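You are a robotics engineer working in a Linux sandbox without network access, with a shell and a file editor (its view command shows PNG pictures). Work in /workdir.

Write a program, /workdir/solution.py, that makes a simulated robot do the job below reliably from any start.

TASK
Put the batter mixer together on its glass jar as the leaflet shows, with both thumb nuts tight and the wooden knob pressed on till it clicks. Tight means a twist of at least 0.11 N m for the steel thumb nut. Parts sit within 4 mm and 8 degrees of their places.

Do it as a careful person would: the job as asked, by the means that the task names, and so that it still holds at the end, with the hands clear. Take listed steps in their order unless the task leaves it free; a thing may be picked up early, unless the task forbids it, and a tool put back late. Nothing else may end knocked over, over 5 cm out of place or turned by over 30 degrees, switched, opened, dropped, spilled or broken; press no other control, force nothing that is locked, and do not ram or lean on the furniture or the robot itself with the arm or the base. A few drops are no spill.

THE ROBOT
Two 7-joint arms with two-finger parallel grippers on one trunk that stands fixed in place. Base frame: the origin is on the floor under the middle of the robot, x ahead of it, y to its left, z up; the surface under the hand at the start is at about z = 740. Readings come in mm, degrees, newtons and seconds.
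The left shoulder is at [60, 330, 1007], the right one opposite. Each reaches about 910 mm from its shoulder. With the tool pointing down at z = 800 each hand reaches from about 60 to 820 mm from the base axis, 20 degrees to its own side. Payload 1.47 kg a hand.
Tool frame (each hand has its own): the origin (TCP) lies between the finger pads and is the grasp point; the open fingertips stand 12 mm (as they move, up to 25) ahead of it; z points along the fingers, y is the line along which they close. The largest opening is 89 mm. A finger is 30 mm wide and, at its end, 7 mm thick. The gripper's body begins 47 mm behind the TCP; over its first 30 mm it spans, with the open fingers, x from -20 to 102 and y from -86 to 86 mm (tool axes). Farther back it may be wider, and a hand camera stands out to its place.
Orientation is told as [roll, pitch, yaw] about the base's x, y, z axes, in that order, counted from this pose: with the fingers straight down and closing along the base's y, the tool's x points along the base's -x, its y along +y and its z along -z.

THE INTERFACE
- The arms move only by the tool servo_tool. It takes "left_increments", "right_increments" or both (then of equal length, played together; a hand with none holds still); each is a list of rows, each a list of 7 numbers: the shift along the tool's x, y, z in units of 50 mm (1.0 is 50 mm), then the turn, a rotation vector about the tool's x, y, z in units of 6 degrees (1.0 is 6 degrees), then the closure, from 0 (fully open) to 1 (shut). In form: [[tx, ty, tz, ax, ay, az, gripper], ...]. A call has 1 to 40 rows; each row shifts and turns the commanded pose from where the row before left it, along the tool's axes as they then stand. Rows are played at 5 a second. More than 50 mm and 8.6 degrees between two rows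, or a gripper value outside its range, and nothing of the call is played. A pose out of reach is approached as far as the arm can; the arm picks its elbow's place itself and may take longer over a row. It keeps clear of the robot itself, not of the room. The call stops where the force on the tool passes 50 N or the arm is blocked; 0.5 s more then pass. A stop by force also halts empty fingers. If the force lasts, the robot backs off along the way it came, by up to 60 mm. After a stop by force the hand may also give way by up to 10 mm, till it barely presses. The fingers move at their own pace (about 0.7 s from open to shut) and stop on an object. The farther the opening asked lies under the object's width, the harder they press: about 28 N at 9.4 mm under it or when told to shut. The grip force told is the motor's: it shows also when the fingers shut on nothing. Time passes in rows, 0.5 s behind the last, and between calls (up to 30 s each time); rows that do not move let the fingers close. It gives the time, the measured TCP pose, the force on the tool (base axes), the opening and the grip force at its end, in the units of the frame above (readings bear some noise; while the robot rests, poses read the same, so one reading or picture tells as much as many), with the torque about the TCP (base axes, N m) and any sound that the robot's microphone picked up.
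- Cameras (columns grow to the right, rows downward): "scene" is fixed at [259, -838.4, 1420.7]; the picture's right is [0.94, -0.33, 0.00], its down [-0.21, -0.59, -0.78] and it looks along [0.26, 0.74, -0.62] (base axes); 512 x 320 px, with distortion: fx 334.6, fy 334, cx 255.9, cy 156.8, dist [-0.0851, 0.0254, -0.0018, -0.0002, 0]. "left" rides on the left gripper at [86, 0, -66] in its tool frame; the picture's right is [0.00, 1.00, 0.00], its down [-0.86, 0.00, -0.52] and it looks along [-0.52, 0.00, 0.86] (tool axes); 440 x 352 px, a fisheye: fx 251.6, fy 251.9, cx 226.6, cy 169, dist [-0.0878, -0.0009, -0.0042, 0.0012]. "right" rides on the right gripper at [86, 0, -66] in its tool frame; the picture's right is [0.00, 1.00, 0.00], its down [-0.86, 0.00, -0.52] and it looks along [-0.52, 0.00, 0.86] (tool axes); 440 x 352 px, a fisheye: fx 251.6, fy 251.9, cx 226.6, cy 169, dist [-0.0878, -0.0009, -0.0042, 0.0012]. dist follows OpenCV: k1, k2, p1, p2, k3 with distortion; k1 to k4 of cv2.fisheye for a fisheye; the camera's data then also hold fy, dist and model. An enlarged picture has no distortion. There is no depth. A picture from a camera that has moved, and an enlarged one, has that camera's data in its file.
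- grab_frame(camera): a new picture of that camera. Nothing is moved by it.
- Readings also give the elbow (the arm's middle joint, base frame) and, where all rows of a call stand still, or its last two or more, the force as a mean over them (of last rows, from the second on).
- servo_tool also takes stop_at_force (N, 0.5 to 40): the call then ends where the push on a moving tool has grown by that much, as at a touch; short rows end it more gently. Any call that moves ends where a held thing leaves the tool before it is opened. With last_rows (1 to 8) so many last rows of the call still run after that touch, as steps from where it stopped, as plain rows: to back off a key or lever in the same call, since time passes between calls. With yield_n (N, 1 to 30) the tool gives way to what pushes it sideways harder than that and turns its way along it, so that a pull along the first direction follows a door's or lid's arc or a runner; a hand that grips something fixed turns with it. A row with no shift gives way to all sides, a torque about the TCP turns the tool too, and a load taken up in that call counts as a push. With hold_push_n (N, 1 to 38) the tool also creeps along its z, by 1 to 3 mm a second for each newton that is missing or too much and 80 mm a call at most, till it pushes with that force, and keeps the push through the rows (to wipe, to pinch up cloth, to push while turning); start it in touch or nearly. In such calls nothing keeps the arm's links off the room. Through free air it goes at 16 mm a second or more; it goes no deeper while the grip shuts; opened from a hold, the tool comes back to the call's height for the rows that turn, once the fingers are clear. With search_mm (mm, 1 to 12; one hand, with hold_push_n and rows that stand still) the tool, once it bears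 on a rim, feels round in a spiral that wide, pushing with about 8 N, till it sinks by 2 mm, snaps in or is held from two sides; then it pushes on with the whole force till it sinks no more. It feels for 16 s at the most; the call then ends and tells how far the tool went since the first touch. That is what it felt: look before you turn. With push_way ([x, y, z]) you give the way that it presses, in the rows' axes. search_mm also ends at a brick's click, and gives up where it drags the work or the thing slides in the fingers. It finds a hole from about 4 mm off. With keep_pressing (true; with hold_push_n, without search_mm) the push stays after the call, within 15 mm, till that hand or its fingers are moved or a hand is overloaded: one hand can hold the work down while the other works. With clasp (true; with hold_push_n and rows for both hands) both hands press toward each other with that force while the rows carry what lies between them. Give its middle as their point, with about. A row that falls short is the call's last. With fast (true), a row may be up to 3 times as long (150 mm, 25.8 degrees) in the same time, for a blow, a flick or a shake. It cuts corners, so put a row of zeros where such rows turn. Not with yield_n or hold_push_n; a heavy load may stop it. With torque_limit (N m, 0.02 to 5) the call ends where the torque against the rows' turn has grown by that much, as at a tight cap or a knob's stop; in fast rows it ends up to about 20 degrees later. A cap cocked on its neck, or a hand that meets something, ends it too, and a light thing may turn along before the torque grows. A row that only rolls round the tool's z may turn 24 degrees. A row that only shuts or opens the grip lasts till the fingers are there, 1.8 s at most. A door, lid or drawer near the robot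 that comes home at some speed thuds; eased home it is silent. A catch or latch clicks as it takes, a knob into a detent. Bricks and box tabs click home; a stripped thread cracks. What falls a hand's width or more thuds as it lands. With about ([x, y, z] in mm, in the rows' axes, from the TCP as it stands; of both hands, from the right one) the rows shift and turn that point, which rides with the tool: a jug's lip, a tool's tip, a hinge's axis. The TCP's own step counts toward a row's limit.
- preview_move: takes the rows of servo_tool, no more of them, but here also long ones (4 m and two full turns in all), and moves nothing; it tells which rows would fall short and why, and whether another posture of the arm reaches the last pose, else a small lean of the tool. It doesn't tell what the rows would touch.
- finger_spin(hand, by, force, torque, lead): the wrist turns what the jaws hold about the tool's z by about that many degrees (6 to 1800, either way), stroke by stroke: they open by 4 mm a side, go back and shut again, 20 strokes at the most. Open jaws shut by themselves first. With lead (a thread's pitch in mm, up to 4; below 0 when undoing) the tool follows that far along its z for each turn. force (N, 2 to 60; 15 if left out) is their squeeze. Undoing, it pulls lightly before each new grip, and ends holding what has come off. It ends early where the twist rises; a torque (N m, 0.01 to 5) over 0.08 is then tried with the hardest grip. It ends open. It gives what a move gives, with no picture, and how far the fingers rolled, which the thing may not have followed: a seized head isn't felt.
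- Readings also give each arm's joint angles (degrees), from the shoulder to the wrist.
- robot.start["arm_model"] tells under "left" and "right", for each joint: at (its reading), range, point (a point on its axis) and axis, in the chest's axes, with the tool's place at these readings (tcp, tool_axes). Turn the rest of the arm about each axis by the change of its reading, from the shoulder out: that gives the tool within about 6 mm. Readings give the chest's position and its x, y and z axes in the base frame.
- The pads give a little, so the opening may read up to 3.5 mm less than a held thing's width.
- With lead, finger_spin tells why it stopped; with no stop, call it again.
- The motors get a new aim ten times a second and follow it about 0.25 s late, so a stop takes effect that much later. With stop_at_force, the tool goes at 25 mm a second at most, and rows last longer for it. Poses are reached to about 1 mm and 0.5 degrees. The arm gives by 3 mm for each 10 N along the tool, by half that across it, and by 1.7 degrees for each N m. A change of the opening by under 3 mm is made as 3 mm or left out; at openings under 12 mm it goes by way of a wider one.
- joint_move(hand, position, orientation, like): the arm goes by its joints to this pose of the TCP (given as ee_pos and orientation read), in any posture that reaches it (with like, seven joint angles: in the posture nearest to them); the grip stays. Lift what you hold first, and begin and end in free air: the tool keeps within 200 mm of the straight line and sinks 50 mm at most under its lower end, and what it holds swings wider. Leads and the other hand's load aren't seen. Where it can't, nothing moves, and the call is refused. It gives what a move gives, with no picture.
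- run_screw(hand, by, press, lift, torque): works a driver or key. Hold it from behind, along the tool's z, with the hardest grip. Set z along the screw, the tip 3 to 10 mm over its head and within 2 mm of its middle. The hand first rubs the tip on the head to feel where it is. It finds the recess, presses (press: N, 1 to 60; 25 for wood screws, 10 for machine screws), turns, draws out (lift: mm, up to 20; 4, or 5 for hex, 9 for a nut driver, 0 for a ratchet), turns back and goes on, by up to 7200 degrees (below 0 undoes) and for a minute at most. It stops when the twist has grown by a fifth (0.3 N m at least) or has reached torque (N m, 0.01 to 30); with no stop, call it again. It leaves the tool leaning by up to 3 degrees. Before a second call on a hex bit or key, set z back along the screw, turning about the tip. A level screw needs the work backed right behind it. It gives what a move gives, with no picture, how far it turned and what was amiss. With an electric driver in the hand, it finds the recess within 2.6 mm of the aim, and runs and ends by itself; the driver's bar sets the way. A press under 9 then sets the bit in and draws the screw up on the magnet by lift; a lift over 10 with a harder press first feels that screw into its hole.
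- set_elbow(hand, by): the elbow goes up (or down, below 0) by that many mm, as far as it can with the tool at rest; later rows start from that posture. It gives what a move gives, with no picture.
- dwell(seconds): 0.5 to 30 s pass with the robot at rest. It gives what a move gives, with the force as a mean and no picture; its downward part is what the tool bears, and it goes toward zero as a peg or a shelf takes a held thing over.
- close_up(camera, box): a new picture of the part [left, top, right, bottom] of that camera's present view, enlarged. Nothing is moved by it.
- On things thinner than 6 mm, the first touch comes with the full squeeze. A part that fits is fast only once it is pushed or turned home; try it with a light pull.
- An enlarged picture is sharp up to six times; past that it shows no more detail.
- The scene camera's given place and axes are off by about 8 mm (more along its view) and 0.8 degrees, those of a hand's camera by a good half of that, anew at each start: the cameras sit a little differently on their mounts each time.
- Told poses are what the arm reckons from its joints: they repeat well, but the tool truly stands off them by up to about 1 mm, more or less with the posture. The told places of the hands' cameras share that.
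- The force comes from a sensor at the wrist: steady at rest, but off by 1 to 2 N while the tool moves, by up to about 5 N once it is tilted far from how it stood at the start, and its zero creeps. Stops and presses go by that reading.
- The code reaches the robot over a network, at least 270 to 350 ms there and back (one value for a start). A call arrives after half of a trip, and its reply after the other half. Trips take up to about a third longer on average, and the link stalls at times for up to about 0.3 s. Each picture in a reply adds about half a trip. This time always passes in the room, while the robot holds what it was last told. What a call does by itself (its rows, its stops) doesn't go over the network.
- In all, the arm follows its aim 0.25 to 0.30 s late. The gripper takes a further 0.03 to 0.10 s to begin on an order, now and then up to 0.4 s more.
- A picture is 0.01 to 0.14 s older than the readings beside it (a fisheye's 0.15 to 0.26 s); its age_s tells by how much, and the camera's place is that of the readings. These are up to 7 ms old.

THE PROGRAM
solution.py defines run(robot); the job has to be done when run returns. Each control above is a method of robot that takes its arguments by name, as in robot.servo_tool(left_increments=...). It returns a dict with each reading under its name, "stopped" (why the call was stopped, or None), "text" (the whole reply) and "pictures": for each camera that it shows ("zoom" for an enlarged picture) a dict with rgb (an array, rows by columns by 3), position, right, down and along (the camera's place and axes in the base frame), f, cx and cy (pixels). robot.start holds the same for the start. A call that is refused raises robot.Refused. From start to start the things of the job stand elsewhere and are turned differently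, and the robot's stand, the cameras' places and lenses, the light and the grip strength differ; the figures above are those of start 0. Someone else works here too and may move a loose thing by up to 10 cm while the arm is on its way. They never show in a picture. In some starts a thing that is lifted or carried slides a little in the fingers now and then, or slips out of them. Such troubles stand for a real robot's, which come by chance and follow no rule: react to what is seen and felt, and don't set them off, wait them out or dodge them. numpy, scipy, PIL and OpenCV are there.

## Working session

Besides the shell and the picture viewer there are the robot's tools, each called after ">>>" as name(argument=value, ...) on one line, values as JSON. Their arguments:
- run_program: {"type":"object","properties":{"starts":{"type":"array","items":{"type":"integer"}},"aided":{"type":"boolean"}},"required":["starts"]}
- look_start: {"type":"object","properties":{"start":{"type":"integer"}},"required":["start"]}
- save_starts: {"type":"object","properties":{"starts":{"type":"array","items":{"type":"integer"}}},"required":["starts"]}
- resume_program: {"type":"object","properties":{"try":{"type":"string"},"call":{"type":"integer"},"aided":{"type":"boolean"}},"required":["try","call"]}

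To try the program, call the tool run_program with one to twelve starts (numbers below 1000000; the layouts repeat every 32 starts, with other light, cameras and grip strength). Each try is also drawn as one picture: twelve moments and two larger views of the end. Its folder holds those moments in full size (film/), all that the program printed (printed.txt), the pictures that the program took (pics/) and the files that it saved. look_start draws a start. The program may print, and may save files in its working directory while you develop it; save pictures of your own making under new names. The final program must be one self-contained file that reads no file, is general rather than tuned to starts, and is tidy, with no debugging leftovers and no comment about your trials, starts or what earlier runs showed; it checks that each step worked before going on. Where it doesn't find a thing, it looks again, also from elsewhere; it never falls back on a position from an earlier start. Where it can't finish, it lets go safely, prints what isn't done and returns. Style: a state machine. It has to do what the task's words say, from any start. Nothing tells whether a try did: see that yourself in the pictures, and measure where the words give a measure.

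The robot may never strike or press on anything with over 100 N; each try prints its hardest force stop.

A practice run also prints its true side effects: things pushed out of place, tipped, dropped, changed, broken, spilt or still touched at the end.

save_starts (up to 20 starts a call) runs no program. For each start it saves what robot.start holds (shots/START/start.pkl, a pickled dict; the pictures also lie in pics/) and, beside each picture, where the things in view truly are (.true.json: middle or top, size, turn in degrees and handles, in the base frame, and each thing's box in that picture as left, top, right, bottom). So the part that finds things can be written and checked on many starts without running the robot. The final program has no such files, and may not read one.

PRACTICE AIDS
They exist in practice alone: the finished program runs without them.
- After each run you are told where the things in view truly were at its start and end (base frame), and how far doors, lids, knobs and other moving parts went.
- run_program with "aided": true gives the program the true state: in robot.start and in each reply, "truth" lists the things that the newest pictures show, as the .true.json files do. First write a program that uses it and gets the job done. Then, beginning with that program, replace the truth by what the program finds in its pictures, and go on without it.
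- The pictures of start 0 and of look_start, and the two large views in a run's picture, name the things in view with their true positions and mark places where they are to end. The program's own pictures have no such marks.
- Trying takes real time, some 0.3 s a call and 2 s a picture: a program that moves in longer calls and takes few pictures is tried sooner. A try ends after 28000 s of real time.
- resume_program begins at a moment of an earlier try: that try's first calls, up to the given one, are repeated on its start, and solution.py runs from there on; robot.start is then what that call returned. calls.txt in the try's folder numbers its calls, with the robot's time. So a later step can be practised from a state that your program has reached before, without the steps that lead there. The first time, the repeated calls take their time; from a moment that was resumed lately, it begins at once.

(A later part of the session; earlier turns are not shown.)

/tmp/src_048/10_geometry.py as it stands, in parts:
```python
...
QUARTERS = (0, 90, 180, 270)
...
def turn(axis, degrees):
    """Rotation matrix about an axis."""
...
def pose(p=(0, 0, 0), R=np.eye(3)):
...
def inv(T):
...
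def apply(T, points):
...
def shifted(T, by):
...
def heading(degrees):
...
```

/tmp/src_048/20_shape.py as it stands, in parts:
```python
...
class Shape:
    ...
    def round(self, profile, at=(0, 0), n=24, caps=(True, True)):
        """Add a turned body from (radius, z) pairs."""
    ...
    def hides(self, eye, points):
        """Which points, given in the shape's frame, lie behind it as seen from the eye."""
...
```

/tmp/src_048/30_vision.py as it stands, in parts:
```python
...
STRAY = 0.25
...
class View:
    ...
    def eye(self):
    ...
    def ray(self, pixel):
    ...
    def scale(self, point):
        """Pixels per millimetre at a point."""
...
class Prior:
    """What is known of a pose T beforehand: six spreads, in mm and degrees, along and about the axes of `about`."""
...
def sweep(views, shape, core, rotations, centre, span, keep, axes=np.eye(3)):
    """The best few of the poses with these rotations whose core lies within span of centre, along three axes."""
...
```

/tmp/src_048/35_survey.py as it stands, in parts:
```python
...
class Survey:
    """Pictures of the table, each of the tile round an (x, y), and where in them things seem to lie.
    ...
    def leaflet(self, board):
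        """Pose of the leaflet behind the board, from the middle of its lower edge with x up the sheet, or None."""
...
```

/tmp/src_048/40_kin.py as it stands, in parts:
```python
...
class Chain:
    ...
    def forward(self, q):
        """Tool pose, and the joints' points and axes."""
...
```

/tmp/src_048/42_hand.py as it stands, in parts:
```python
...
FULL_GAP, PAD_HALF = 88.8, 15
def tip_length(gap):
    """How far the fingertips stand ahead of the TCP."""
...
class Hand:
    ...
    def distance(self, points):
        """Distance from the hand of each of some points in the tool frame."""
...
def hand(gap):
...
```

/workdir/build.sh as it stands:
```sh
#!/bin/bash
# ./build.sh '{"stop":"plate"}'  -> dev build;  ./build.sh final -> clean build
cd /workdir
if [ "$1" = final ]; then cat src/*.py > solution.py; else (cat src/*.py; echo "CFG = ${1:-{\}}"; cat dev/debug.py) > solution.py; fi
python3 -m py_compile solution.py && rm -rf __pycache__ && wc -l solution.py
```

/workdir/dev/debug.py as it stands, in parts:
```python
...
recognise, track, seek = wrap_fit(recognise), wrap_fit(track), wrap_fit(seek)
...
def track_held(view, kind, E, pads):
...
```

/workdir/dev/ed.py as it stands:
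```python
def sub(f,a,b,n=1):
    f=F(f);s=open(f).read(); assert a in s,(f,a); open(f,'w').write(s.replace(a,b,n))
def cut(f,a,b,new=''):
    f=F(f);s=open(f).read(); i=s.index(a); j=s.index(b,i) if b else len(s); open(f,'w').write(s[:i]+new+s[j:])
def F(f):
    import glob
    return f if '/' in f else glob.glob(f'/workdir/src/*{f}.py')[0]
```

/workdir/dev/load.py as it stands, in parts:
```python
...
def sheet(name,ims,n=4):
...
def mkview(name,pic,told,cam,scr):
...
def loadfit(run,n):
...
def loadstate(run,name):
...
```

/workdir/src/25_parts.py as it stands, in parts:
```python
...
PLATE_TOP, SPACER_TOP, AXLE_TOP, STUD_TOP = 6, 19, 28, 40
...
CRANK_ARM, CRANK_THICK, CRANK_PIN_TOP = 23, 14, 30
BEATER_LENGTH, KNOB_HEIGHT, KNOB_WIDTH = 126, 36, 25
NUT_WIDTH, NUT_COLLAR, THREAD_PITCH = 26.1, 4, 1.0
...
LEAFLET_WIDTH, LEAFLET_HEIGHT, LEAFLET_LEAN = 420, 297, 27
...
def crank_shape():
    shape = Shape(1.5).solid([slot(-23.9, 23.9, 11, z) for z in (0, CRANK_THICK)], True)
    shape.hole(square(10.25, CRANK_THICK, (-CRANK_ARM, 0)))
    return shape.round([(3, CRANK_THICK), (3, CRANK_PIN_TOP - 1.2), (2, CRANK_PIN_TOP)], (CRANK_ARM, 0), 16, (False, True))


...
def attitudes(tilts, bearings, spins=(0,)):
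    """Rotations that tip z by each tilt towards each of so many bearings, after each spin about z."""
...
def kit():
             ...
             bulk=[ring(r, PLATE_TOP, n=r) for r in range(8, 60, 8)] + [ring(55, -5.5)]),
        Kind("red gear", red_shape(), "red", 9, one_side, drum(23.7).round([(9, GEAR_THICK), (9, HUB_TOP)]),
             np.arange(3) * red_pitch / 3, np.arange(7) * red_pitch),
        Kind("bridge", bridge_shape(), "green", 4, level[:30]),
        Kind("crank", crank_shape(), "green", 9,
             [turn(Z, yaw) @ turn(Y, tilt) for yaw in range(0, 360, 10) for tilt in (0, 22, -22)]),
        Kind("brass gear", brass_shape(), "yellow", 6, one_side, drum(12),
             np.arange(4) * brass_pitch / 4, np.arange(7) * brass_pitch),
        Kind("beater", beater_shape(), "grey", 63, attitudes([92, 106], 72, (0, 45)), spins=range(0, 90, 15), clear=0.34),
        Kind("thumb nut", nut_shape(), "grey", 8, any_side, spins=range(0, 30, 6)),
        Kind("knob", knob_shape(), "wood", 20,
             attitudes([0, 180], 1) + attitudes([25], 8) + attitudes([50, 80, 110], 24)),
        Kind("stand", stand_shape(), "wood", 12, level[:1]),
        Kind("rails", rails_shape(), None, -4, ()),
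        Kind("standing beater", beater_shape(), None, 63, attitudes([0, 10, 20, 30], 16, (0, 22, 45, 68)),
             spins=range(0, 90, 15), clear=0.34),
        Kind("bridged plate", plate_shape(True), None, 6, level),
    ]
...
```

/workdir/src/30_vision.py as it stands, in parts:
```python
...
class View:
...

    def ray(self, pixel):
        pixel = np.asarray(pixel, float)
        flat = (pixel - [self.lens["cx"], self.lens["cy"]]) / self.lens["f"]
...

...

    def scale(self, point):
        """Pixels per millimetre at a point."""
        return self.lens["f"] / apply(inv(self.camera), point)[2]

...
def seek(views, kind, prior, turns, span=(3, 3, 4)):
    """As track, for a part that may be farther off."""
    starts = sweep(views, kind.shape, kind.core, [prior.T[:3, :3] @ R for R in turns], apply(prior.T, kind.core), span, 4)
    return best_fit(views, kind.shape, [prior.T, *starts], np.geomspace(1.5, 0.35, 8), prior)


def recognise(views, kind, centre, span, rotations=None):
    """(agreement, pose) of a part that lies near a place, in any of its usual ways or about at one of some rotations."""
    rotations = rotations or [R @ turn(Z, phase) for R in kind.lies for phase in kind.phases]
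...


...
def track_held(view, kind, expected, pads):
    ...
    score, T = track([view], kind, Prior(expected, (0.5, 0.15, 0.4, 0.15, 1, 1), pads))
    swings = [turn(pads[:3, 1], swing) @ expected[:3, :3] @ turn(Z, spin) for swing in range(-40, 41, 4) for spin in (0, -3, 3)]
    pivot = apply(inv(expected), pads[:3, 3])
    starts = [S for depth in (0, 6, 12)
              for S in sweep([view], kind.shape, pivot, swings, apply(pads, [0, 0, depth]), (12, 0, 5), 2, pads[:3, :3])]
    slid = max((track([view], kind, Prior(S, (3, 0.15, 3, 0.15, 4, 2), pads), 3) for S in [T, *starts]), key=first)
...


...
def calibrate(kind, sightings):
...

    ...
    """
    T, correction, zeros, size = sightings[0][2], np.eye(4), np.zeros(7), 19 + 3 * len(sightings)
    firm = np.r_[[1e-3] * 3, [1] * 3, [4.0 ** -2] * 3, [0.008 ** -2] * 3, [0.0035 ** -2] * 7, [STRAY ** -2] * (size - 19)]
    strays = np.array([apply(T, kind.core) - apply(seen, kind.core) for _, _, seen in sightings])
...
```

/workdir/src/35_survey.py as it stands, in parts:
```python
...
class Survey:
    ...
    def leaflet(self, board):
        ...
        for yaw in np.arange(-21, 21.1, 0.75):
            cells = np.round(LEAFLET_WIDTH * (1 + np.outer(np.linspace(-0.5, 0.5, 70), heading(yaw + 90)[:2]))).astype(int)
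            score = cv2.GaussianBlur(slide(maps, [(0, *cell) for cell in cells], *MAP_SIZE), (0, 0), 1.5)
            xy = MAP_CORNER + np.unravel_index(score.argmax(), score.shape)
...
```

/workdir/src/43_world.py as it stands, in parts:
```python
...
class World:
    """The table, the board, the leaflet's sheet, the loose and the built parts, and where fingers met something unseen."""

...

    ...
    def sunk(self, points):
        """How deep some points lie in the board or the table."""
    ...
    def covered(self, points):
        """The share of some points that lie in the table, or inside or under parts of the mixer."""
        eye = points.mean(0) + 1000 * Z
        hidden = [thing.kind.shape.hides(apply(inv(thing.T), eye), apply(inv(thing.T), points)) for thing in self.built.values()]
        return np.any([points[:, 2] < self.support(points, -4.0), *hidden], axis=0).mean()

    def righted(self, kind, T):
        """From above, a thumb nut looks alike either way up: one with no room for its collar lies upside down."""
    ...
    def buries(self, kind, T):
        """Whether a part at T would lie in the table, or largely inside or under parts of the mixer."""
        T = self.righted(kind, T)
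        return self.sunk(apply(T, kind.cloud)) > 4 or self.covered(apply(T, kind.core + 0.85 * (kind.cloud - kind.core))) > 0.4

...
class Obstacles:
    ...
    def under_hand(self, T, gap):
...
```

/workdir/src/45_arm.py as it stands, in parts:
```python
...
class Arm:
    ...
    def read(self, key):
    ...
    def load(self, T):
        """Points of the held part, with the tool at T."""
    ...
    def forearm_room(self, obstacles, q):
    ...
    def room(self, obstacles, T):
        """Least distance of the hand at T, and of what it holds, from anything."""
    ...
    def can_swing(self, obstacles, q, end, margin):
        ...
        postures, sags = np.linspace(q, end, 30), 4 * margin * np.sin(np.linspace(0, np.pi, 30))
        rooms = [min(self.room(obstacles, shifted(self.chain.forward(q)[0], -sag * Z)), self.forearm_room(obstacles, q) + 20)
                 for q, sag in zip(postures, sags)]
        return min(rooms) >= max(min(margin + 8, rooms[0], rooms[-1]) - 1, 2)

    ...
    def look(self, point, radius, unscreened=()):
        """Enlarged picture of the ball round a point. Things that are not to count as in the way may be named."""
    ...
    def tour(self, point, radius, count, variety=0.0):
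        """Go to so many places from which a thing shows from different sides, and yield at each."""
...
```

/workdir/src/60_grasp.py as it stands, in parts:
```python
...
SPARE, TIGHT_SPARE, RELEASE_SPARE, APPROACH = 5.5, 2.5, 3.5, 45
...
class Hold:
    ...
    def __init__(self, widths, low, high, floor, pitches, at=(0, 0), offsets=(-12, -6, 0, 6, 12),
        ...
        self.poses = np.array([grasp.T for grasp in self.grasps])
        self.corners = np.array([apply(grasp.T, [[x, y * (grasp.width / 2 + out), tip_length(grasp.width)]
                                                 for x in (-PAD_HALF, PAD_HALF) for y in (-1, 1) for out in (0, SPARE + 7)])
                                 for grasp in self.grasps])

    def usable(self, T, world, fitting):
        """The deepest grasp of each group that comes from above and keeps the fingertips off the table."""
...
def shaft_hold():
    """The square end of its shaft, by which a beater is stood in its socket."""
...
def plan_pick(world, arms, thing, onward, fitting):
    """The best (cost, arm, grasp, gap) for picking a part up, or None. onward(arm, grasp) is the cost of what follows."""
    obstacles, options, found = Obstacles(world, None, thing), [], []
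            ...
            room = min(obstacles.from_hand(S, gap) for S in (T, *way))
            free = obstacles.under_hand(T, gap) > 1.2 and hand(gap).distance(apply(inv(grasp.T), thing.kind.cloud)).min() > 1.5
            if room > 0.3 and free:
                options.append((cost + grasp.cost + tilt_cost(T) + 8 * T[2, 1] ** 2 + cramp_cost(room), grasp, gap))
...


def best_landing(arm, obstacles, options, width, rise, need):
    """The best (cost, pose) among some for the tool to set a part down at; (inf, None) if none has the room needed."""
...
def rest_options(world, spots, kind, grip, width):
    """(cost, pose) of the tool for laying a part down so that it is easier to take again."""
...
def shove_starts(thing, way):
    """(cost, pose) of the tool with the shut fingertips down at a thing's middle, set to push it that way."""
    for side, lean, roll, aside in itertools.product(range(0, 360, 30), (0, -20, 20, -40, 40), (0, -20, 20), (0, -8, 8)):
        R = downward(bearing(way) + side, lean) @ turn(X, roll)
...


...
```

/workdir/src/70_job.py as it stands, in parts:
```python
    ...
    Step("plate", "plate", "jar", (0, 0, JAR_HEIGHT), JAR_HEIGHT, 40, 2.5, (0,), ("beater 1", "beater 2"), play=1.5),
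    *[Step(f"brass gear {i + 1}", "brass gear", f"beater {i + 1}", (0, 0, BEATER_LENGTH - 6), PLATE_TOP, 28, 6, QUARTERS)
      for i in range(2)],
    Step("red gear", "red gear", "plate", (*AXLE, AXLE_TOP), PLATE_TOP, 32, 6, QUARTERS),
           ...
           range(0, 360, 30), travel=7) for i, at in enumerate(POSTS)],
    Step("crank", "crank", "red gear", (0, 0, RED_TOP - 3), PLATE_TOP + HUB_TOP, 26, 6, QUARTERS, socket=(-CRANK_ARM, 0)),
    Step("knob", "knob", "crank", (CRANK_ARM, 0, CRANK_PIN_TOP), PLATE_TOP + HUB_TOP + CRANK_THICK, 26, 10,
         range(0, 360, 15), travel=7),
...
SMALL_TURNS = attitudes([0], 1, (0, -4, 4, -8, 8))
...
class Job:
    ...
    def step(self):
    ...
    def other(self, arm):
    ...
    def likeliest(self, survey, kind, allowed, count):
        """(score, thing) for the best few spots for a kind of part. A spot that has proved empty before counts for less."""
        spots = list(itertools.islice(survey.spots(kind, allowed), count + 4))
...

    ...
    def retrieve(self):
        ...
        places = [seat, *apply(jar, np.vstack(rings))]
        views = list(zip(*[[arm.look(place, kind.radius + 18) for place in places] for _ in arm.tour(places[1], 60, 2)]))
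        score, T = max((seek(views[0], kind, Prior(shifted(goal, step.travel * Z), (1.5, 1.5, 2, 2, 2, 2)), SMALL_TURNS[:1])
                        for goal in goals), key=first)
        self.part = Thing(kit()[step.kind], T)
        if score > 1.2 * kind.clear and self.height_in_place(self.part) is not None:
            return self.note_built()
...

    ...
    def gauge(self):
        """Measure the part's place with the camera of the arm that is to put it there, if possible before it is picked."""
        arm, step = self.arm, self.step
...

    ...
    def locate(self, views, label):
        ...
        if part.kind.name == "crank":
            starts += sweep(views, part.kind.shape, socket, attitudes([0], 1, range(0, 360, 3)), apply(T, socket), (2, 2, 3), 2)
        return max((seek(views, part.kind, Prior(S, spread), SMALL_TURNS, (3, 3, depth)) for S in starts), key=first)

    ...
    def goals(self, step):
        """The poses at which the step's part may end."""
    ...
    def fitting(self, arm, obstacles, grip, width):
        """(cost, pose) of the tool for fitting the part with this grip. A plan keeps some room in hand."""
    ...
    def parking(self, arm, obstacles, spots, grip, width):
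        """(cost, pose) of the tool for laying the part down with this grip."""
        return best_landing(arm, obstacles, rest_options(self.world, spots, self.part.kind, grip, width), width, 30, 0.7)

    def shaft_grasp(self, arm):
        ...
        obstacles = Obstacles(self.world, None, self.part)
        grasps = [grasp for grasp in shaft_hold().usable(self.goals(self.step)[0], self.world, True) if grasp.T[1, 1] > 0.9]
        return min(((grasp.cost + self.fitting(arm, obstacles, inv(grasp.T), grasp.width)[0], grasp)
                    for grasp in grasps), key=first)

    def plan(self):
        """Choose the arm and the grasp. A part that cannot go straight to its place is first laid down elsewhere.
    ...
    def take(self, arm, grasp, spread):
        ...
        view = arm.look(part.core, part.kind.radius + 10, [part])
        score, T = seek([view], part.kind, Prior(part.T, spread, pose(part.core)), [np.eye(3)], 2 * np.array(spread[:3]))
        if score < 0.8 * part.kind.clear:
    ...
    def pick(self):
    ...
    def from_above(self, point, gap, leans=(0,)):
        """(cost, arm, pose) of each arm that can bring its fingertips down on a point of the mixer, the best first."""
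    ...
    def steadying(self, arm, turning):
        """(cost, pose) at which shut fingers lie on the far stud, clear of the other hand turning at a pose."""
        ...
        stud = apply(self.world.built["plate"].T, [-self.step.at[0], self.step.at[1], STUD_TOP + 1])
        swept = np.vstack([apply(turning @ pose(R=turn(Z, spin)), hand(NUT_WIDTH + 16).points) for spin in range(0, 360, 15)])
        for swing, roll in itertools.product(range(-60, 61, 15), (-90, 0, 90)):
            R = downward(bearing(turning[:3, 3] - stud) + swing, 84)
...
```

```bash
cd /workdir && export OMP_NUM_THREADS=1 && cp -r src /tmp/src_pre_tidy && cat > /tmp/e1.py <<'E'
exec(open('/workdir/dev/ed.py').read())
cut('vision','    def ray(self, pixel):','    def scale(self, point):')
sub('parts','''    return shape.round([(3, CRANK_THICK), (3, CRANK_PIN_TOP - 1.2), (2, CRANK_PIN_TOP)], (CRANK_ARM, 0), 16, (False, True))''',
'''    pin = [(3, CRANK_THICK), (3, CRANK_PIN_TOP - 1.2), (2, CRANK_PIN_TOP)]
    return shape.round(pin, (CRANK_ARM, 0), 16, (False, True))''')
sub('parts','''attitudes([92, 106], 72, (0, 45)), spins=range(0, 90, 15), clear=0.34),''','''attitudes([92, 106], 72, (0, 45)),
             spins=range(0, 90, 15), clear=0.34),''')
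sub('vision','''    starts = sweep(views, kind.shape, kind.core, [prior.T[:3, :3] @ R for R in turns], apply(prior.T, kind.core), span, 4)''',
'''    rotations = [prior.T[:3, :3] @ R for R in turns]
    starts = sweep(views, kind.shape, kind.core, rotations, apply(prior.T, kind.core), span, 4)''')
sub('vision','''of a part that lies near a place, in any of its usual ways or about at one of some rotations.''','''of a part near a place, lying in any of its usual ways or about at one of some rotations.''')
sub('vision','''    swings = [turn(pads[:3, 1], swing) @ expected[:3, :3] @ turn(Z, spin) for swing in range(-40, 41, 4) for spin in (0, -3, 3)]
    pivot = apply(inv(expected), pads[:3, 3])
    starts = [S for depth in (0, 6, 12)
              for S in sweep([view], kind.shape, pivot, swings, apply(pads, [0, 0, depth]), (12, 0, 5), 2, pads[:3, :3])]''',
'''    swings = [turn(pads[:3, 1], swing) @ expected[:3, :3] @ turn(Z, spin)
              for swing in range(-40, 41, 4) for spin in (0, -3, 3)]
    pivot, places = apply(inv(expected), pads[:3, 3]), apply(pads, np.outer((0, 6, 12), Z))
    starts = [S for place in places for S in sweep([view], kind.shape, pivot, swings, place, (12, 0, 5), 2, pads[:3, :3])]'''.replace("    starts = [S for place in places for S in sweep(","    starts = [S for place in places\n              for S in sweep("))
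sub('vision','''    firm = np.r_[[1e-3] * 3, [1] * 3, [4.0 ** -2] * 3, [0.008 ** -2] * 3, [0.0035 ** -2] * 7, [STRAY ** -2] * (size - 19)]''',
'''    firm = np.repeat([1e-3, 1, 4.0 ** -2, 0.008 ** -2, 0.0035 ** -2, STRAY ** -2], [3, 3, 3, 3, 7, size - 19])''')
sub('survey','''            cells = np.round(LEAFLET_WIDTH * (1 + np.outer(np.linspace(-0.5, 0.5, 70), heading(yaw + 90)[:2]))).astype(int)
''','''            edge = np.outer(np.linspace(-0.5, 0.5, 70), heading(yaw + 90)[:2])
            cells = np.round(LEAFLET_WIDTH * (1 + edge)).astype(int)
''')
sub('world','''The table, the board, the leaflet's sheet, the loose and the built parts, and where fingers met something unseen.''','''The table, the board, the leaflet, the loose and the built parts, and where fingers met something unseen.''')
sub('world','''        hidden = [thing.kind.shape.hides(apply(inv(thing.T), eye), apply(inv(thing.T), points)) for thing in self.built.values()]''',
'''        hidden = [thing.kind.shape.hides(apply(inv(thing.T), eye), apply(inv(thing.T), points))
                  for thing in self.built.values()]''')
sub('world','''        T = self.righted(kind, T)
        return self.sunk(apply(T, kind.cloud)) > 4 or self.covered(apply(T, kind.core + 0.85 * (kind.cloud - kind.core))) > 0.4''',
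'''        T, inner = self.righted(kind, T), kind.core + 0.85 * (kind.cloud - kind.core)
        return self.sunk(apply(T, kind.cloud)) > 4 or self.covered(apply(T, inner)) > 0.4''')
sub('arm','''        rooms = [min(self.room(obstacles, shifted(self.chain.forward(q)[0], -sag * Z)), self.forearm_room(obstacles, q) + 20)
                 for q, sag in zip(postures, sags)]''','''        rooms = [min(self.room(obstacles, shifted(self.chain.forward(q)[0], -sag * Z)),
                     self.forearm_room(obstacles, q) + 20) for q, sag in zip(postures, sags)]''')
sub('grasp','''        self.corners = np.array([apply(grasp.T, [[x, y * (grasp.width / 2 + out), tip_length(grasp.width)]
                                                 for x in (-PAD_HALF, PAD_HALF) for y in (-1, 1) for out in (0, SPARE + 7)])
''','''        corners = list(itertools.product((-PAD_HALF, PAD_HALF), (-1, 1), (0, SPARE + 7)))
        self.corners = np.array([apply(grasp.T, [[x, y * (grasp.width / 2 + out), tip_length(grasp.width)]
                                                 for x, y, out in corners])
''')
sub('grasp','''for picking a part up, or None. onward(arm, grasp) is the cost of what follows.''','''for picking a part up, or None. onward(arm, grasp): the cost of what follows.''')
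sub('grasp','''            free = obstacles.under_hand(T, gap) > 1.2 and hand(gap).distance(apply(inv(grasp.T), thing.kind.cloud)).min() > 1.5
            if room > 0.3 and free:''','''            from_part = hand(gap).distance(apply(inv(grasp.T), thing.kind.cloud)).min()
            if room > 0.3 and from_part > 1.5 and obstacles.under_hand(T, gap) > 1.2:''')
sub('grasp','''    for side, lean, roll, aside in itertools.product(range(0, 360, 30), (0, -20, 20, -40, 40), (0, -20, 20), (0, -8, 8)):''',
'''    leans = (0, -20, 20, -40, 40)
    for side, lean, roll, aside in itertools.product(range(0, 360, 30), leans, leans[:3], (0, -8, 8)):''')
sub('job','''(0, 0, BEATER_LENGTH - 6), PLATE_TOP, 28, 6, QUARTERS)
      for i in range(2)],''','''(0, 0, BEATER_LENGTH - 6), PLATE_TOP, 28, 6,
           QUARTERS) for i in range(2)],''')
sub('job','''26, 6, QUARTERS, socket=(-CRANK_ARM, 0)),''','''26, 6, QUARTERS,
         socket=(-CRANK_ARM, 0)),''')
sub('job','''A spot that has proved empty before counts for less.''','''One that has proved empty counts for less.''')
sub('job','''        views = list(zip(*[[arm.look(place, kind.radius + 18) for place in places] for _ in arm.tour(places[1], 60, 2)]))
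        score, T = max((seek(views[0], kind, Prior(shifted(goal, step.travel * Z), (1.5, 1.5, 2, 2, 2, 2)), SMALL_TURNS[:1])
                        for goal in goals), key=first)
''','''        views = list(zip(*[[arm.look(place, kind.radius + 18) for place in places]
                           for _ in arm.tour(places[1], 60, 2)]))
        seated = [Prior(shifted(goal, step.travel * Z), (1.5, 1.5, 2, 2, 2, 2)) for goal in goals]
        score, T = max((seek(views[0], kind, prior, [np.eye(3)]) for prior in seated), key=first)
''')
sub('job','''with the camera of the arm that is to put it there, if possible before it is picked.''','''with the camera of the arm that is to put it there, as a rule before the pick.''')
sub('job','''            starts += sweep(views, part.kind.shape, socket, attitudes([0], 1, range(0, 360, 3)), apply(T, socket), (2, 2, 3), 2)''',
'''            all_round = attitudes([0], 1, range(0, 360, 3))
            starts += sweep(views, part.kind.shape, socket, all_round, apply(T, socket), (2, 2, 3), 2)''')
sub('job','''        return best_landing(arm, obstacles, rest_options(self.world, spots, self.part.kind, grip, width), width, 30, 0.7)''',
'''        options = rest_options(self.world, spots, self.part.kind, grip, width)
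        return best_landing(arm, obstacles, options, width, 30, 0.7)''')
sub('job','''        grasps = [grasp for grasp in shaft_hold().usable(self.goals(self.step)[0], self.world, True) if grasp.T[1, 1] > 0.9]
        return min(((grasp.cost + self.fitting(arm, obstacles, inv(grasp.T), grasp.width)[0], grasp)
                    for grasp in grasps), key=first)''','''        grasps = shaft_hold().usable(self.goals(self.step)[0], self.world, True)
        return min(((grasp.cost + self.fitting(arm, obstacles, inv(grasp.T), grasp.width)[0], grasp)
                    for grasp in grasps if grasp.T[1, 1] > 0.9), key=first)''')
sub('job','''        score, T = seek([view], part.kind, Prior(part.T, spread, pose(part.core)), [np.eye(3)], 2 * np.array(spread[:3]))''',
'''        expected = Prior(part.T, spread, pose(part.core))
        score, T = seek([view], part.kind, expected, [np.eye(3)], 2 * expected.spread[:3])''')
sub('job','''        swept = np.vstack([apply(turning @ pose(R=turn(Z, spin)), hand(NUT_WIDTH + 16).points) for spin in range(0, 360, 15)])''',
'''        swept = np.vstack([apply(turning @ pose(R=turn(Z, spin)), hand(NUT_WIDTH + 16).points)
                           for spin in range(0, 360, 15)])''')
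E
python3 /tmp/e1.py; ./build.sh final; awk '{ if (length($0)>120) print FILENAME":"FNR": "$0}' src/*.py; cat > /tmp/t3.py <<'E'
exec(open('/workdir/dev/load.py').read())
V,kind,x,a,score,T=loadfit('049_start7',100)
print(score, track_held(V[0],kind,x,*a)[0])
V,kind,x,a,score,T=loadfit('049_start7',99)
print(score, seek(V,kind,x,*a)[0])
job=loadstate('049_start7','552_find'); print(job.world.buries(job.part.kind,job.part.T))
import glob
f=[f for f in glob.glob('/workdir/runs/049_start7/state/*_plan.pkl')]; f.sort(key=lambda s:int(os.path.basename(s).split('_')[0]))
job=loadstate('049_start7',os.path.basename(f[0])[:-4]); print(job.step.label, job.plan().__name__)
print(len(list(shove_starts(job.part,X))))
job=loadstate('049_start7','689_tighten'); c,arm,T=job.from_above(apply(job.part.T, [0, 0, NUT_COLLAR]), 37)[0]; print(job.steadying(job.other(arm),T)[0])
S=Survey({t:mkview(*v) for t,v in pickle.load(open('/workdir/runs/049_start7/survey1.pkl','rb')).items()},740); print(S.leaflet(job.world.board)[:3,3], job.world.sheet[24])
E
python3 /tmp/t3.py
```

```text
2504 solution.py
0.601608440620765 0.6016084406210378
0.701092885065598 0.7010928850656307
False
beater 1 gauge
540
3.297872404837804
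[726.21  67.54 740.02] [726.78  71.97 740.05]
```

```bash
cd /workdir && rm -rf /tmp/src_050 && cp -r src /tmp/src_050 && ./build.sh final && grep -c "CFG\|open(" solution.py
```

```text
2504 solution.py
0
```

>>> run_program(starts=[102,106,111,113,114,115,117,118])

```text
start 102: the program ran to its end; ended at 2099 s after 764 calls; force stops 0; side effects: none; picture: runs/050_start102/film.png
truly, at the start (base frame, mm): wire beater middle [383.0, 12.0, 771.0], turned 163.0 degrees; wire beater middle [585.0, 88.0, 771.0], turned -146.0 degrees; cream gear plate middle [477.0, 278.0, 775.0], turned 62.0 degrees; small brass gear middle [655.0, -91.0, 758.0], turned -154.0 degrees; small brass gear middle [582.0, -220.0, 758.0], turned 89.0 degrees; large red gear middle [634.0, -376.0, 779.0], turned 159.0 degrees; green bridge middle [520.0, -230.0, 764.0], turned -90.0 degrees; green crank middle [479.0, 93.0, 767.0], turned -145.0 degrees; steel thumb nut middle [619.0, -313.0, 759.0], turned 162.0 degrees; steel thumb nut middle [382.0, -315.0, 759.0], turned 51.0 degrees; wooden crank knob middle [333.0, -182.0, 763.0], turned -131.0 degrees; glass mixer jar middle [515.0, -30.0, 807.0], turned -90.0 degrees; oak parts board middle [495.0, -30.0, 754.0], turned -90.0 degrees
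truly, at the end (base frame, mm): wire beater middle [502.0, -4.0, 823.0], turned 90.0 degrees; wire beater middle [500.0, -56.0, 823.0], turned 88.0 degrees; cream gear plate middle [518.0, -30.0, 879.0], turned -92.0 degrees; small brass gear middle [503.0, -3.0, 874.0], turned 179.0 degrees; small brass gear middle [501.0, -55.0, 874.0], turned -94.0 degrees; large red gear middle [527.0, -30.0, 895.0], turned 88.0 degrees; green bridge middle [527.0, -30.0, 885.0], turned -92.0 degrees; green crank middle [504.0, -29.0, 921.0], turned 178.0 degrees; steel thumb nut middle [525.0, -80.0, 896.0], turned 101.0 degrees; steel thumb nut middle [529.0, 20.0, 896.0], turned 50.0 degrees; wooden crank knob middle [480.0, -28.0, 937.0], turned 85.0 degrees
beater 1: in place
beater 2: in place
plate: the plate slipped out of the fingers
plate: in place
brass gear 1: in place
brass gear 2: in place
red gear: in place
bridge: in place
thumb nut 1: in place
thumb nut 2: in place
crank: in place
knob: in place
The mixer is put together.

start 106: the program ran to its end; ended at 2161 s after 807 calls; force stops 0; side effects: none; picture: runs/050_start106/film.png
truly, at the start (base frame, mm): wire beater middle [481.0, 220.0, 771.0], turned -109.0 degrees; wire beater middle [650.0, 328.0, 771.0], turned -132.0 degrees; cream gear plate middle [497.0, 351.0, 775.0], turned -18.0 degrees; small brass gear middle [440.0, -63.0, 758.0], turned 18.0 degrees; small brass gear middle [677.0, 159.0, 758.0], turned 35.0 degrees; large red gear middle [649.0, -345.0, 779.0], turned -68.0 degrees; green bridge middle [620.0, -130.0, 764.0], turned -90.0 degrees; green crank middle [561.0, -63.0, 767.0], turned -91.0 degrees; steel thumb nut middle [587.0, -246.0, 759.0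], turned -172.0 degrees; steel thumb nut middle [473.0, -265.0, 759.0], turned -28.0 degrees; wooden crank knob middle [571.0, -129.0, 764.0], turned -32.0 degrees
truly, at the end (base frame, mm): wire beater middle [599.0, 44.0, 823.0], turned 0.0 degrees; wire beater middle [600.0, 96.0, 823.0], turned -1.0 degrees; cream gear plate middle [616.0, 69.0, 879.0], turned -92.0 degrees; small brass gear middle [599.0, 44.0, 874.0], turned 89.0 degrees; small brass gear middle [601.0, 96.0, 874.0], turned -92.0 degrees; large red gear middle [625.0, 69.0, 895.0], turned -94.0 degrees; green bridge middle [625.0, 68.0, 885.0], turned -92.0 degrees; green crank middle [602.0, 70.0, 921.0], turned 176.0 degrees; steel thumb nut middle [623.0, 19.0, 896.0], turned -167.0 degrees; steel thumb nut middle [627.0, 118.0, 896.0], turned -139.0 degrees; wooden crank knob middle [578.0, 72.0, 937.0], turned 99.0 degrees
beater 1: in place
beater 2: in place
plate: in place
brass gear 1: the jaws did not get hold of the brass gear
brass gear 1: the brass gear is not where it seemed to be
brass gear 1: in place
brass gear 2: in place
red gear: in place
bridge: in place
thumb nut 1: in place
thumb nut 2: in place
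crank: in place
knob: in place
The mixer is put together.

start 111: the program ran to its end; ended at 2333 s after 885 calls; force stops 0; side effects: none; picture: runs/050_start111/film.png
truly, at the start (base frame, mm): wire beater middle [639.0, 325.0, 771.0], turned 153.0 degrees; wire beater middle [691.0, -14.0, 767.0], turned 81.0 degrees; cream gear plate middle [511.0, 202.0, 775.0], turned -113.0 degrees; small brass gear middle [742.0, -356.0, 746.0], turned -82.0 degrees; small brass gear middle [602.0, 82.0, 758.0], turned -78.0 degrees; large red gear middle [398.0, -384.0, 779.0], turned 175.0 degrees; green bridge middle [570.0, -230.0, 764.0], turned -90.0 degrees; green crank middle [409.0, -233.0, 767.0], turned 176.0 degrees; steel thumb nut middle [506.0, -428.0, 759.0], turned 52.0 degrees; steel thumb nut middle [589.0, -371.0, 759.0], turned 72.0 degrees; wooden crank knob middle [416.0, -152.0, 764.0], turned -174.0 degrees; glass mixer jar middle [565.0, -30.0, 807.0], turned -90.0 degrees; oak parts board middle [545.0, -30.0, 754.0], turned -90.0 degrees
truly, at the end (base frame, mm): wire beater middle [552.0, -56.0, 823.0], turned 90.0 degrees; wire beater middle [553.0, -4.0, 823.0], turned -91.0 degrees; cream gear plate middle [569.0, -30.0, 879.0], turned -93.0 degrees; small brass gear middle [552.0, -55.0, 874.0], turned 180.0 degrees; small brass gear middle [555.0, -3.0, 874.0], turned 178.0 degrees; large red gear middle [579.0, -30.0, 895.0], turned -92.0 degrees; green bridge middle [578.0, -30.0, 885.0], turned -94.0 degrees; green crank middle [555.0, -30.0, 920.0], turned 178.0 degrees; steel thumb nut middle [575.0, -80.0, 896.0], turned 100.0 degrees; steel thumb nut middle [581.0, 19.0, 896.0], turned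 110.0 degrees; wooden crank knob middle [531.0, -30.0, 936.0], turned -29.0 degrees
beater 1: in place
beater 2: in place
plate: in place
brass gear 1: in place
brass gear 2: in place
red gear: the red gear is not where it seemed to be
red gear: in place
bridge: in place
thumb nut 1: the thumb nut slipped out of the fingers
thumb nut 1: in place
thumb nut 2: in place
crank: the crank slipped out of the fingers
crank: in place
knob: in place
The mixer is put together.

start 113: the program ran to its end; ended at 1955 s after 728 calls; force stops 0; side effects: none; picture: runs/050_start113/film.png
truly, at the start (base frame, mm): wire beater middle [716.0, 127.0, 771.0], turned 26.0 degrees; wire beater middle [730.0, 302.0, 767.0], turned -144.0 degrees; cream gear plate middle [487.0, 189.0, 775.0], turned 149.0 degrees; small brass gear middle [753.0, 1.0, 758.0], turned -128.0 degrees; small brass gear middle [707.0, -32.0, 758.0], turned 170.0 degrees; large red gear middle [695.0, -375.0, 779.0], turned 55.0 degrees; green bridge middle [620.0, -180.0, 764.0], turned -90.0 degrees; green crank middle [444.0, 40.0, 767.0], turned -134.0 degrees; steel thumb nut middle [542.0, -346.0, 759.0], turned 116.0 degrees; steel thumb nut middle [561.0, -397.0, 759.0], turned -8.0 degrees; wooden crank knob middle [531.0, -255.0, 764.0], turned -122.0 degrees; glass mixer jar middle [615.0, 20.0, 807.0], turned -90.0 degrees; oak parts board middle [595.0, 20.0, 754.0], turned -90.0 degrees
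truly, at the end (base frame, mm): wire beater middle [602.0, 46.0, 823.0], turned -90.0 degrees; wire beater middle [601.0, -6.0, 823.0], turned 91.0 degrees; cream gear plate middle [618.0, 19.0, 879.0], turned -93.0 degrees; small brass gear middle [601.0, -6.0, 874.0], turned 180.0 degrees; small brass gear middle [603.0, 46.0, 874.0], turned 88.0 degrees; large red gear middle [628.0, 18.0, 895.0], turned -3.0 degrees; green bridge middle [628.0, 19.0, 885.0], turned -93.0 degrees; green crank middle [604.0, 20.0, 920.0], turned 177.0 degrees; steel thumb nut middle [630.0, 68.0, 896.0], turned 72.0 degrees; steel thumb nut middle [625.0, -31.0, 896.0], turned -49.0 degrees; wooden crank knob middle [580.0, 21.0, 936.0], turned -52.0 degrees
beater 1: in place
beater 2: in place
plate: in place
brass gear 1: in place
brass gear 2: in place
red gear: in place
bridge: in place
thumb nut 1: in place
thumb nut 2: in place
crank: in place
knob: in place
The mixer is put together.

start 114: the program ran to its end; ended at 1973 s after 732 calls; force stops 0; side effects: none; picture: runs/050_start114/film.png
truly, at the start (base frame, mm): wire beater middle [519.0, 255.0, 771.0], turned 70.0 degrees; wire beater middle [409.0, 244.0, 771.0], turned 12.0 degrees; cream gear plate middle [445.0, 118.0, 775.0], turned -178.0 degrees; small brass gear middle [473.0, -171.0, 758.0], turned -34.0 degrees; small brass gear middle [330.0, -216.0, 758.0], turned -137.0 degrees; large red gear middle [393.0, -362.0, 779.0], turned -165.0 degrees; green bridge middle [520.0, -230.0, 764.0], turned -90.0 degrees; green crank middle [359.0, -125.0, 767.0], turned -166.0 degrees; steel thumb nut middle [449.0, -353.0, 759.0], turned -89.0 degrees; steel thumb nut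 middle [591.0, -423.0, 759.0], turned -70.0 degrees; wooden crank knob middle [341.0, -265.0, 764.0], turned 34.0 degrees; glass mixer jar middle [515.0, -30.0, 807.0], turned -90.0 degrees; oak parts board middle [495.0, -30.0, 754.0], turned -90.0 degrees
truly, at the end (base frame, mm): wire beater middle [499.0, -56.0, 823.0], turned -89.0 degrees; wire beater middle [498.0, -4.0, 823.0], turned -90.0 degrees; cream gear plate middle [514.0, -29.0, 879.0], turned -90.0 degrees; small brass gear middle [497.0, -4.0, 874.0], turned -90.0 degrees; small brass gear middle [498.0, -56.0, 874.0], turned -89.0 degrees; large red gear middle [523.0, -29.0, 895.0], turned -90.0 degrees; green bridge middle [523.0, -30.0, 885.0], turned -89.0 degrees; green crank middle [500.0, -29.0, 921.0], turned 180.0 degrees; steel thumb nut middle [523.0, 21.0, 896.0], turned -163.0 degrees; steel thumb nut middle [523.0, -79.0, 896.0], turned -76.0 degrees; wooden crank knob middle [476.0, -29.0, 937.0], turned 76.0 degrees
beater 1: in place
beater 2: in place
plate: the plate does not go on
plate: in place
brass gear 1: in place
brass gear 2: in place
red gear: in place
bridge: in place
thumb nut 1: in place
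thumb nut 2: in place
crank: in place
knob: in place
The mixer is put together.

start 115: the program ran to its end; ended at 2539 s after 984 calls; force stops 0; side effects: none; picture: runs/050_start115/film.png
truly, at the start (base frame, mm): wire beater middle [619.0, 199.0, 771.0], turned -13.0 degrees; wire beater middle [606.0, 381.0, 771.0], turned 171.0 degrees; cream gear plate middle [459.0, 302.0, 775.0], turned -50.0 degrees; small brass gear middle [601.0, 110.0, 758.0], turned 25.0 degrees; small brass gear middle [690.0, 101.0, 758.0], turned 96.0 degrees; large red gear middle [675.0, -344.0, 779.0], turned -87.0 degrees; green bridge middle [570.0, -180.0, 764.0], turned -90.0 degrees; green crank middle [453.0, -161.0, 767.0], turned 85.0 degrees; steel thumb nut middle [602.0, -378.0, 759.0], turned 36.0 degrees; steel thumb nut middle [536.0, -359.0, 759.0], turned 135.0 degrees; wooden crank knob middle [765.0, -262.0, 752.0], turned 140.0 degrees; glass mixer jar middle [565.0, 20.0, 807.0], turned -90.0 degrees; oak parts board middle [545.0, 20.0, 754.0], turned -90.0 degrees
truly, at the end (base frame, mm): wire beater middle [550.0, 46.0, 823.0], turned 90.0 degrees; wire beater middle [551.0, -6.0, 823.0], turned -90.0 degrees; cream gear plate middle [567.0, 20.0, 879.0], turned -89.0 degrees; small brass gear middle [552.0, -7.0, 874.0], turned 90.0 degrees; small brass gear middle [551.0, 45.0, 874.0], turned 90.0 degrees; large red gear middle [577.0, 20.0, 895.0], turned -2.0 degrees; green bridge middle [577.0, 20.0, 885.0], turned -89.0 degrees; green crank middle [553.0, 20.0, 920.0], turned 178.0 degrees; steel thumb nut middle [577.0, -30.0, 896.0], turned 134.0 degrees; steel thumb nut middle [576.0, 70.0, 896.0],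 turned 112.0 degrees; wooden crank knob middle [530.0, 20.0, 936.0], turned -94.0 degrees
beater 1: in place
beater 2: in place
plate: in place
brass gear 1: in place
brass gear 2: in place
red gear: the red gear slipped out of the fingers
red gear: in place
bridge: in place
thumb nut 1: the thumb nut slipped out of the fingers
thumb nut 1: no grasp reaches the thumb nut
thumb nut 1: in place
thumb nut 2: in place
crank: the crank slipped out of the fingers
crank: in place
knob: the knob is not where it seemed to be
knob: in place
The mixer is put together.

start 117: the program ran to its end; ended at 2792 s after 1125 calls; force stops 0; side effects: none; picture: runs/050_start117/film.png
truly, at the start (base frame, mm): wire beater middle [630.0, 132.0, 756.0], turned -137.0 degrees; wire beater middle [551.0, 339.0, 771.0], turned 71.0 degrees; cream gear plate middle [309.0, 125.0, 775.0], turned -96.0 degrees; small brass gear middle [602.0, -152.0, 758.0], turned -95.0 degrees; small brass gear middle [581.0, -34.0, 758.0], turned -9.0 degrees; large red gear middle [480.0, -296.0, 779.0], turned 121.0 degrees; green bridge middle [470.0, -180.0, 764.0], turned -90.0 degrees; green crank middle [314.0, -169.0, 767.0], turned -5.0 degrees; steel thumb nut middle [355.0, -293.0, 759.0], turned -89.0 degrees; steel thumb nut middle [573.0, -310.0, 759.0], turned 3.0 degrees; wooden crank knob middle [289.0, -251.0, 764.0], turned -171.0 degrees; glass mixer jar middle [465.0, 20.0, 807.0], turned -90.0 degrees; oak parts board middle [445.0, 20.0, 754.0], turned -90.0 degrees
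truly, at the end (base frame, mm): wire beater middle [450.0, 47.0, 823.0], turned 90.0 degrees; wire beater middle [449.0, -5.0, 823.0], turned -91.0 degrees; cream gear plate middle [466.0, 21.0, 879.0], turned -93.0 degrees; small brass gear middle [451.0, 48.0, 874.0], turned -1.0 degrees; small brass gear middle [448.0, -5.0, 874.0], turned -3.0 degrees; large red gear middle [475.0, 21.0, 895.0], turned 177.0 degrees; green bridge middle [475.0, 21.0, 885.0], turned -93.0 degrees; green crank middle [287.0, -178.0, 763.0], turned 7.0 degrees; steel thumb nut middle [477.0, 71.0, 896.0], turned -50.0 degrees; steel thumb nut middle [472.0, -29.0, 896.0], turned -42.0 degrees; wooden crank knob middle [289.0, -251.0, 764.0], turned -171.0 degrees
beater 1: in place
beater 2: in place
plate: in place
brass gear 1: the brass gear slipped out of the fingers
brass gear 1: in place
brass gear 2: in place
red gear: in place
bridge: in place
thumb nut 1: in place
thumb nut 2: in place
crank: the crank slipped out of the fingers
crank: the crank is not where it seemed to be
crank: the crank is not where it seemed to be
crank: the crank is not where it seemed to be
crank: the crank is not where it seemed to be
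crank: the crank is not where it seemed to be
crank: the crank is not where it seemed to be
crank: the crank is not where it seemed to be
crank: the crank is not where it seemed to be
crank: the crank is not where it seemed to be
crank: the crank is not where it seemed to be
Not done: crank, knob

start 118: the program ran to its end; ended at 1934 s after 697 calls; force stops 0; side effects: none; picture: runs/050_start118/film.png
truly, at the start (base frame, mm): wire beater middle [348.0, 134.0, 771.0], turned -16.0 degrees; wire beater middle [503.0, 333.0, 771.0], turned -33.0 degrees; cream gear plate middle [309.0, 264.0, 775.0], turned -160.0 degrees; small brass gear middle [294.0, -126.0, 758.0], turned -124.0 degrees; small brass gear middle [613.0, -338.0, 758.0], turned 133.0 degrees; large red gear middle [403.0, -378.0, 779.0], turned 160.0 degrees; green bridge middle [470.0, -180.0, 764.0], turned -90.0 degrees; green crank middle [592.0, 37.0, 767.0], turned -19.0 degrees; steel thumb nut middle [477.0, -370.0, 759.0], turned 151.0 degrees; steel thumb nut middle [276.0, -300.0, 759.0], turned -142.0 degrees; wooden crank knob middle [298.0, -221.0, 764.0], turned -24.0 degrees; glass mixer jar middle [465.0, 20.0, 807.0], turned -90.0 degrees; oak parts board middle [445.0, 20.0, 754.0], turned -90.0 degrees; leaflet middle [789.0, 41.0, 873.0], turned -81.0 degrees
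truly, at the end (base frame, mm): wire beater middle [452.0, 46.0, 823.0], turned -180.0 degrees; wire beater middle [451.0, -6.0, 823.0], turned -89.0 degrees; cream gear plate middle [468.0, 20.0, 879.0], turned -91.0 degrees; small brass gear middle [452.0, -6.0, 874.0], turned -90.0 degrees; small brass gear middle [452.0, 47.0, 874.0], turned 180.0 degrees; large red gear middle [478.0, 20.0, 895.0], turned -178.0 degrees; green bridge middle [478.0, 20.0, 885.0], turned -90.0 degrees; green crank middle [454.0, 19.0, 920.0], turned -178.0 degrees; steel thumb nut middle [477.0, -30.0, 896.0], turned 73.0 degrees; steel thumb nut middle [478.0, 70.0, 896.0], turned -108.0 degrees; wooden crank knob middle [430.0, 19.0, 936.0], turned -21.0 degrees
beater 1: in place
beater 2: in place
plate: in place
brass gear 1: in place
brass gear 2: in place
red gear: in place
bridge: in place
thumb nut 1: in place
thumb nut 2: in place
crank: in place
knob: in place
The mixer is put together.
```

```bash
cd /workdir && for r in runs/048_start*; do echo -n "$r: "; awk '/^==/{lab=$0; sub(/.*real=[0-9]+ /,"",lab)} /locate_base/{for(i=1;i<=NF;i++) if($i=="yaw") y=$(i+1); if(lab ~ /check/ || lab ~ /plate: gauge/){gsub(/thumb |brass |: check/,"",lab); if (lab!=last) printf "%s=%s | ", lab, y; else printf "%s | ", y; last=lab}}' $r/log.txt; echo; done
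```

```text
runs/048_start100: beater 1=-89.5 | beater 2=-89.6 | plate: gauge=-89.7 | -89.7 | -89.6 | -89.6 | plate=-89.7 | gear 1=-89.6 | gear 2=-90.1 | red gear=-89.3 | bridge=-89.4 | nut 1=-88.9 | -89.0 | nut 2=-89.0 | -90.1 | crank=-90.0 | knob=-90.3 | -90.4 | 
runs/048_start103: beater 1=-90.0 | beater 2=-90.1 | plate: gauge=-89.4 | -89.9 | plate=-89.8 | gear 1=-89.7 | gear 2=-89.5 | red gear=-89.4 | 
runs/048_start104: beater 1=-90.2 | beater 2=-90.2 | plate: gauge=-89.9 | -90.0 | plate=-90.1 | gear 1=-90.1 | gear 2=-90.1 | red gear=-90.1 | bridge=-90.1 | nut 1=-90.5 | -89.8 | nut 2=-89.3 | -92.2 | crank=-92.1 | knob=-92.0 | -91.8 | 
runs/048_start105: beater 1=-90.0 | beater 2=-89.8 | plate: gauge=-90.0 | -90.0 | plate=-89.8 | gear 1=-89.8 | gear 2=-90.0 | red gear=-89.8 | bridge=-89.7 | nut 1=-90.0 | -89.9 | nut 2=-90.1 | -91.1 | crank=-91.1 | knob=-90.9 | -90.8 | 
runs/048_start96: beater 1=-90.3 | beater 2=-90.0 | plate: gauge=-90.3 | -90.2 | plate=-90.4 | gear 1=-90.5 | gear 2=-90.3 | red gear=-90.3 | bridge=-90.4 | nut 1=-90.9 | -90.9 | nut 2=-91.6 | -95.1 | crank=-94.9 | knob=-95.2 | -95.6 | 
runs/048_start97: beater 1=-89.8 | beater 2=-89.8 | plate: gauge=-90.3 | -90.3 | plate=-90.1 | gear 1=-90.2 | gear 2=-90.0 | red gear=-89.9 | bridge=-89.9 | nut 1=-89.5 | -88.3 | nut 2=-88.2 | -90.1 | crank=-90.0 | knob=-90.1 | -89.9 | 
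runs/048_start98: beater 1=-90.2 | beater 2=-90.3 | plate: gauge=-90.2 | -90.2 | plate=-90.0 | gear 1=-90.1 | gear 2=-89.7 | red gear=-89.7 | bridge=-89.5 | nut 1=-89.1 | -89.7 | nut 2=-89.1 | -89.4 | crank=-89.3 | knob=-89.3 | -89.6 | 
runs/048_start99: beater 1=-90.1 | beater 2=-89.9 | plate: gauge=-89.9 | -89.9 | plate=-89.8 | gear 1=-89.4 | gear 2=-89.8 | red gear=-89.2 | bridge=-88.9 | nut 1=-89.3 | -88.4 | nut 2=-88.9 | -90.3 | crank=-90.3 | knob=-90.4 | -90.2 | 
```

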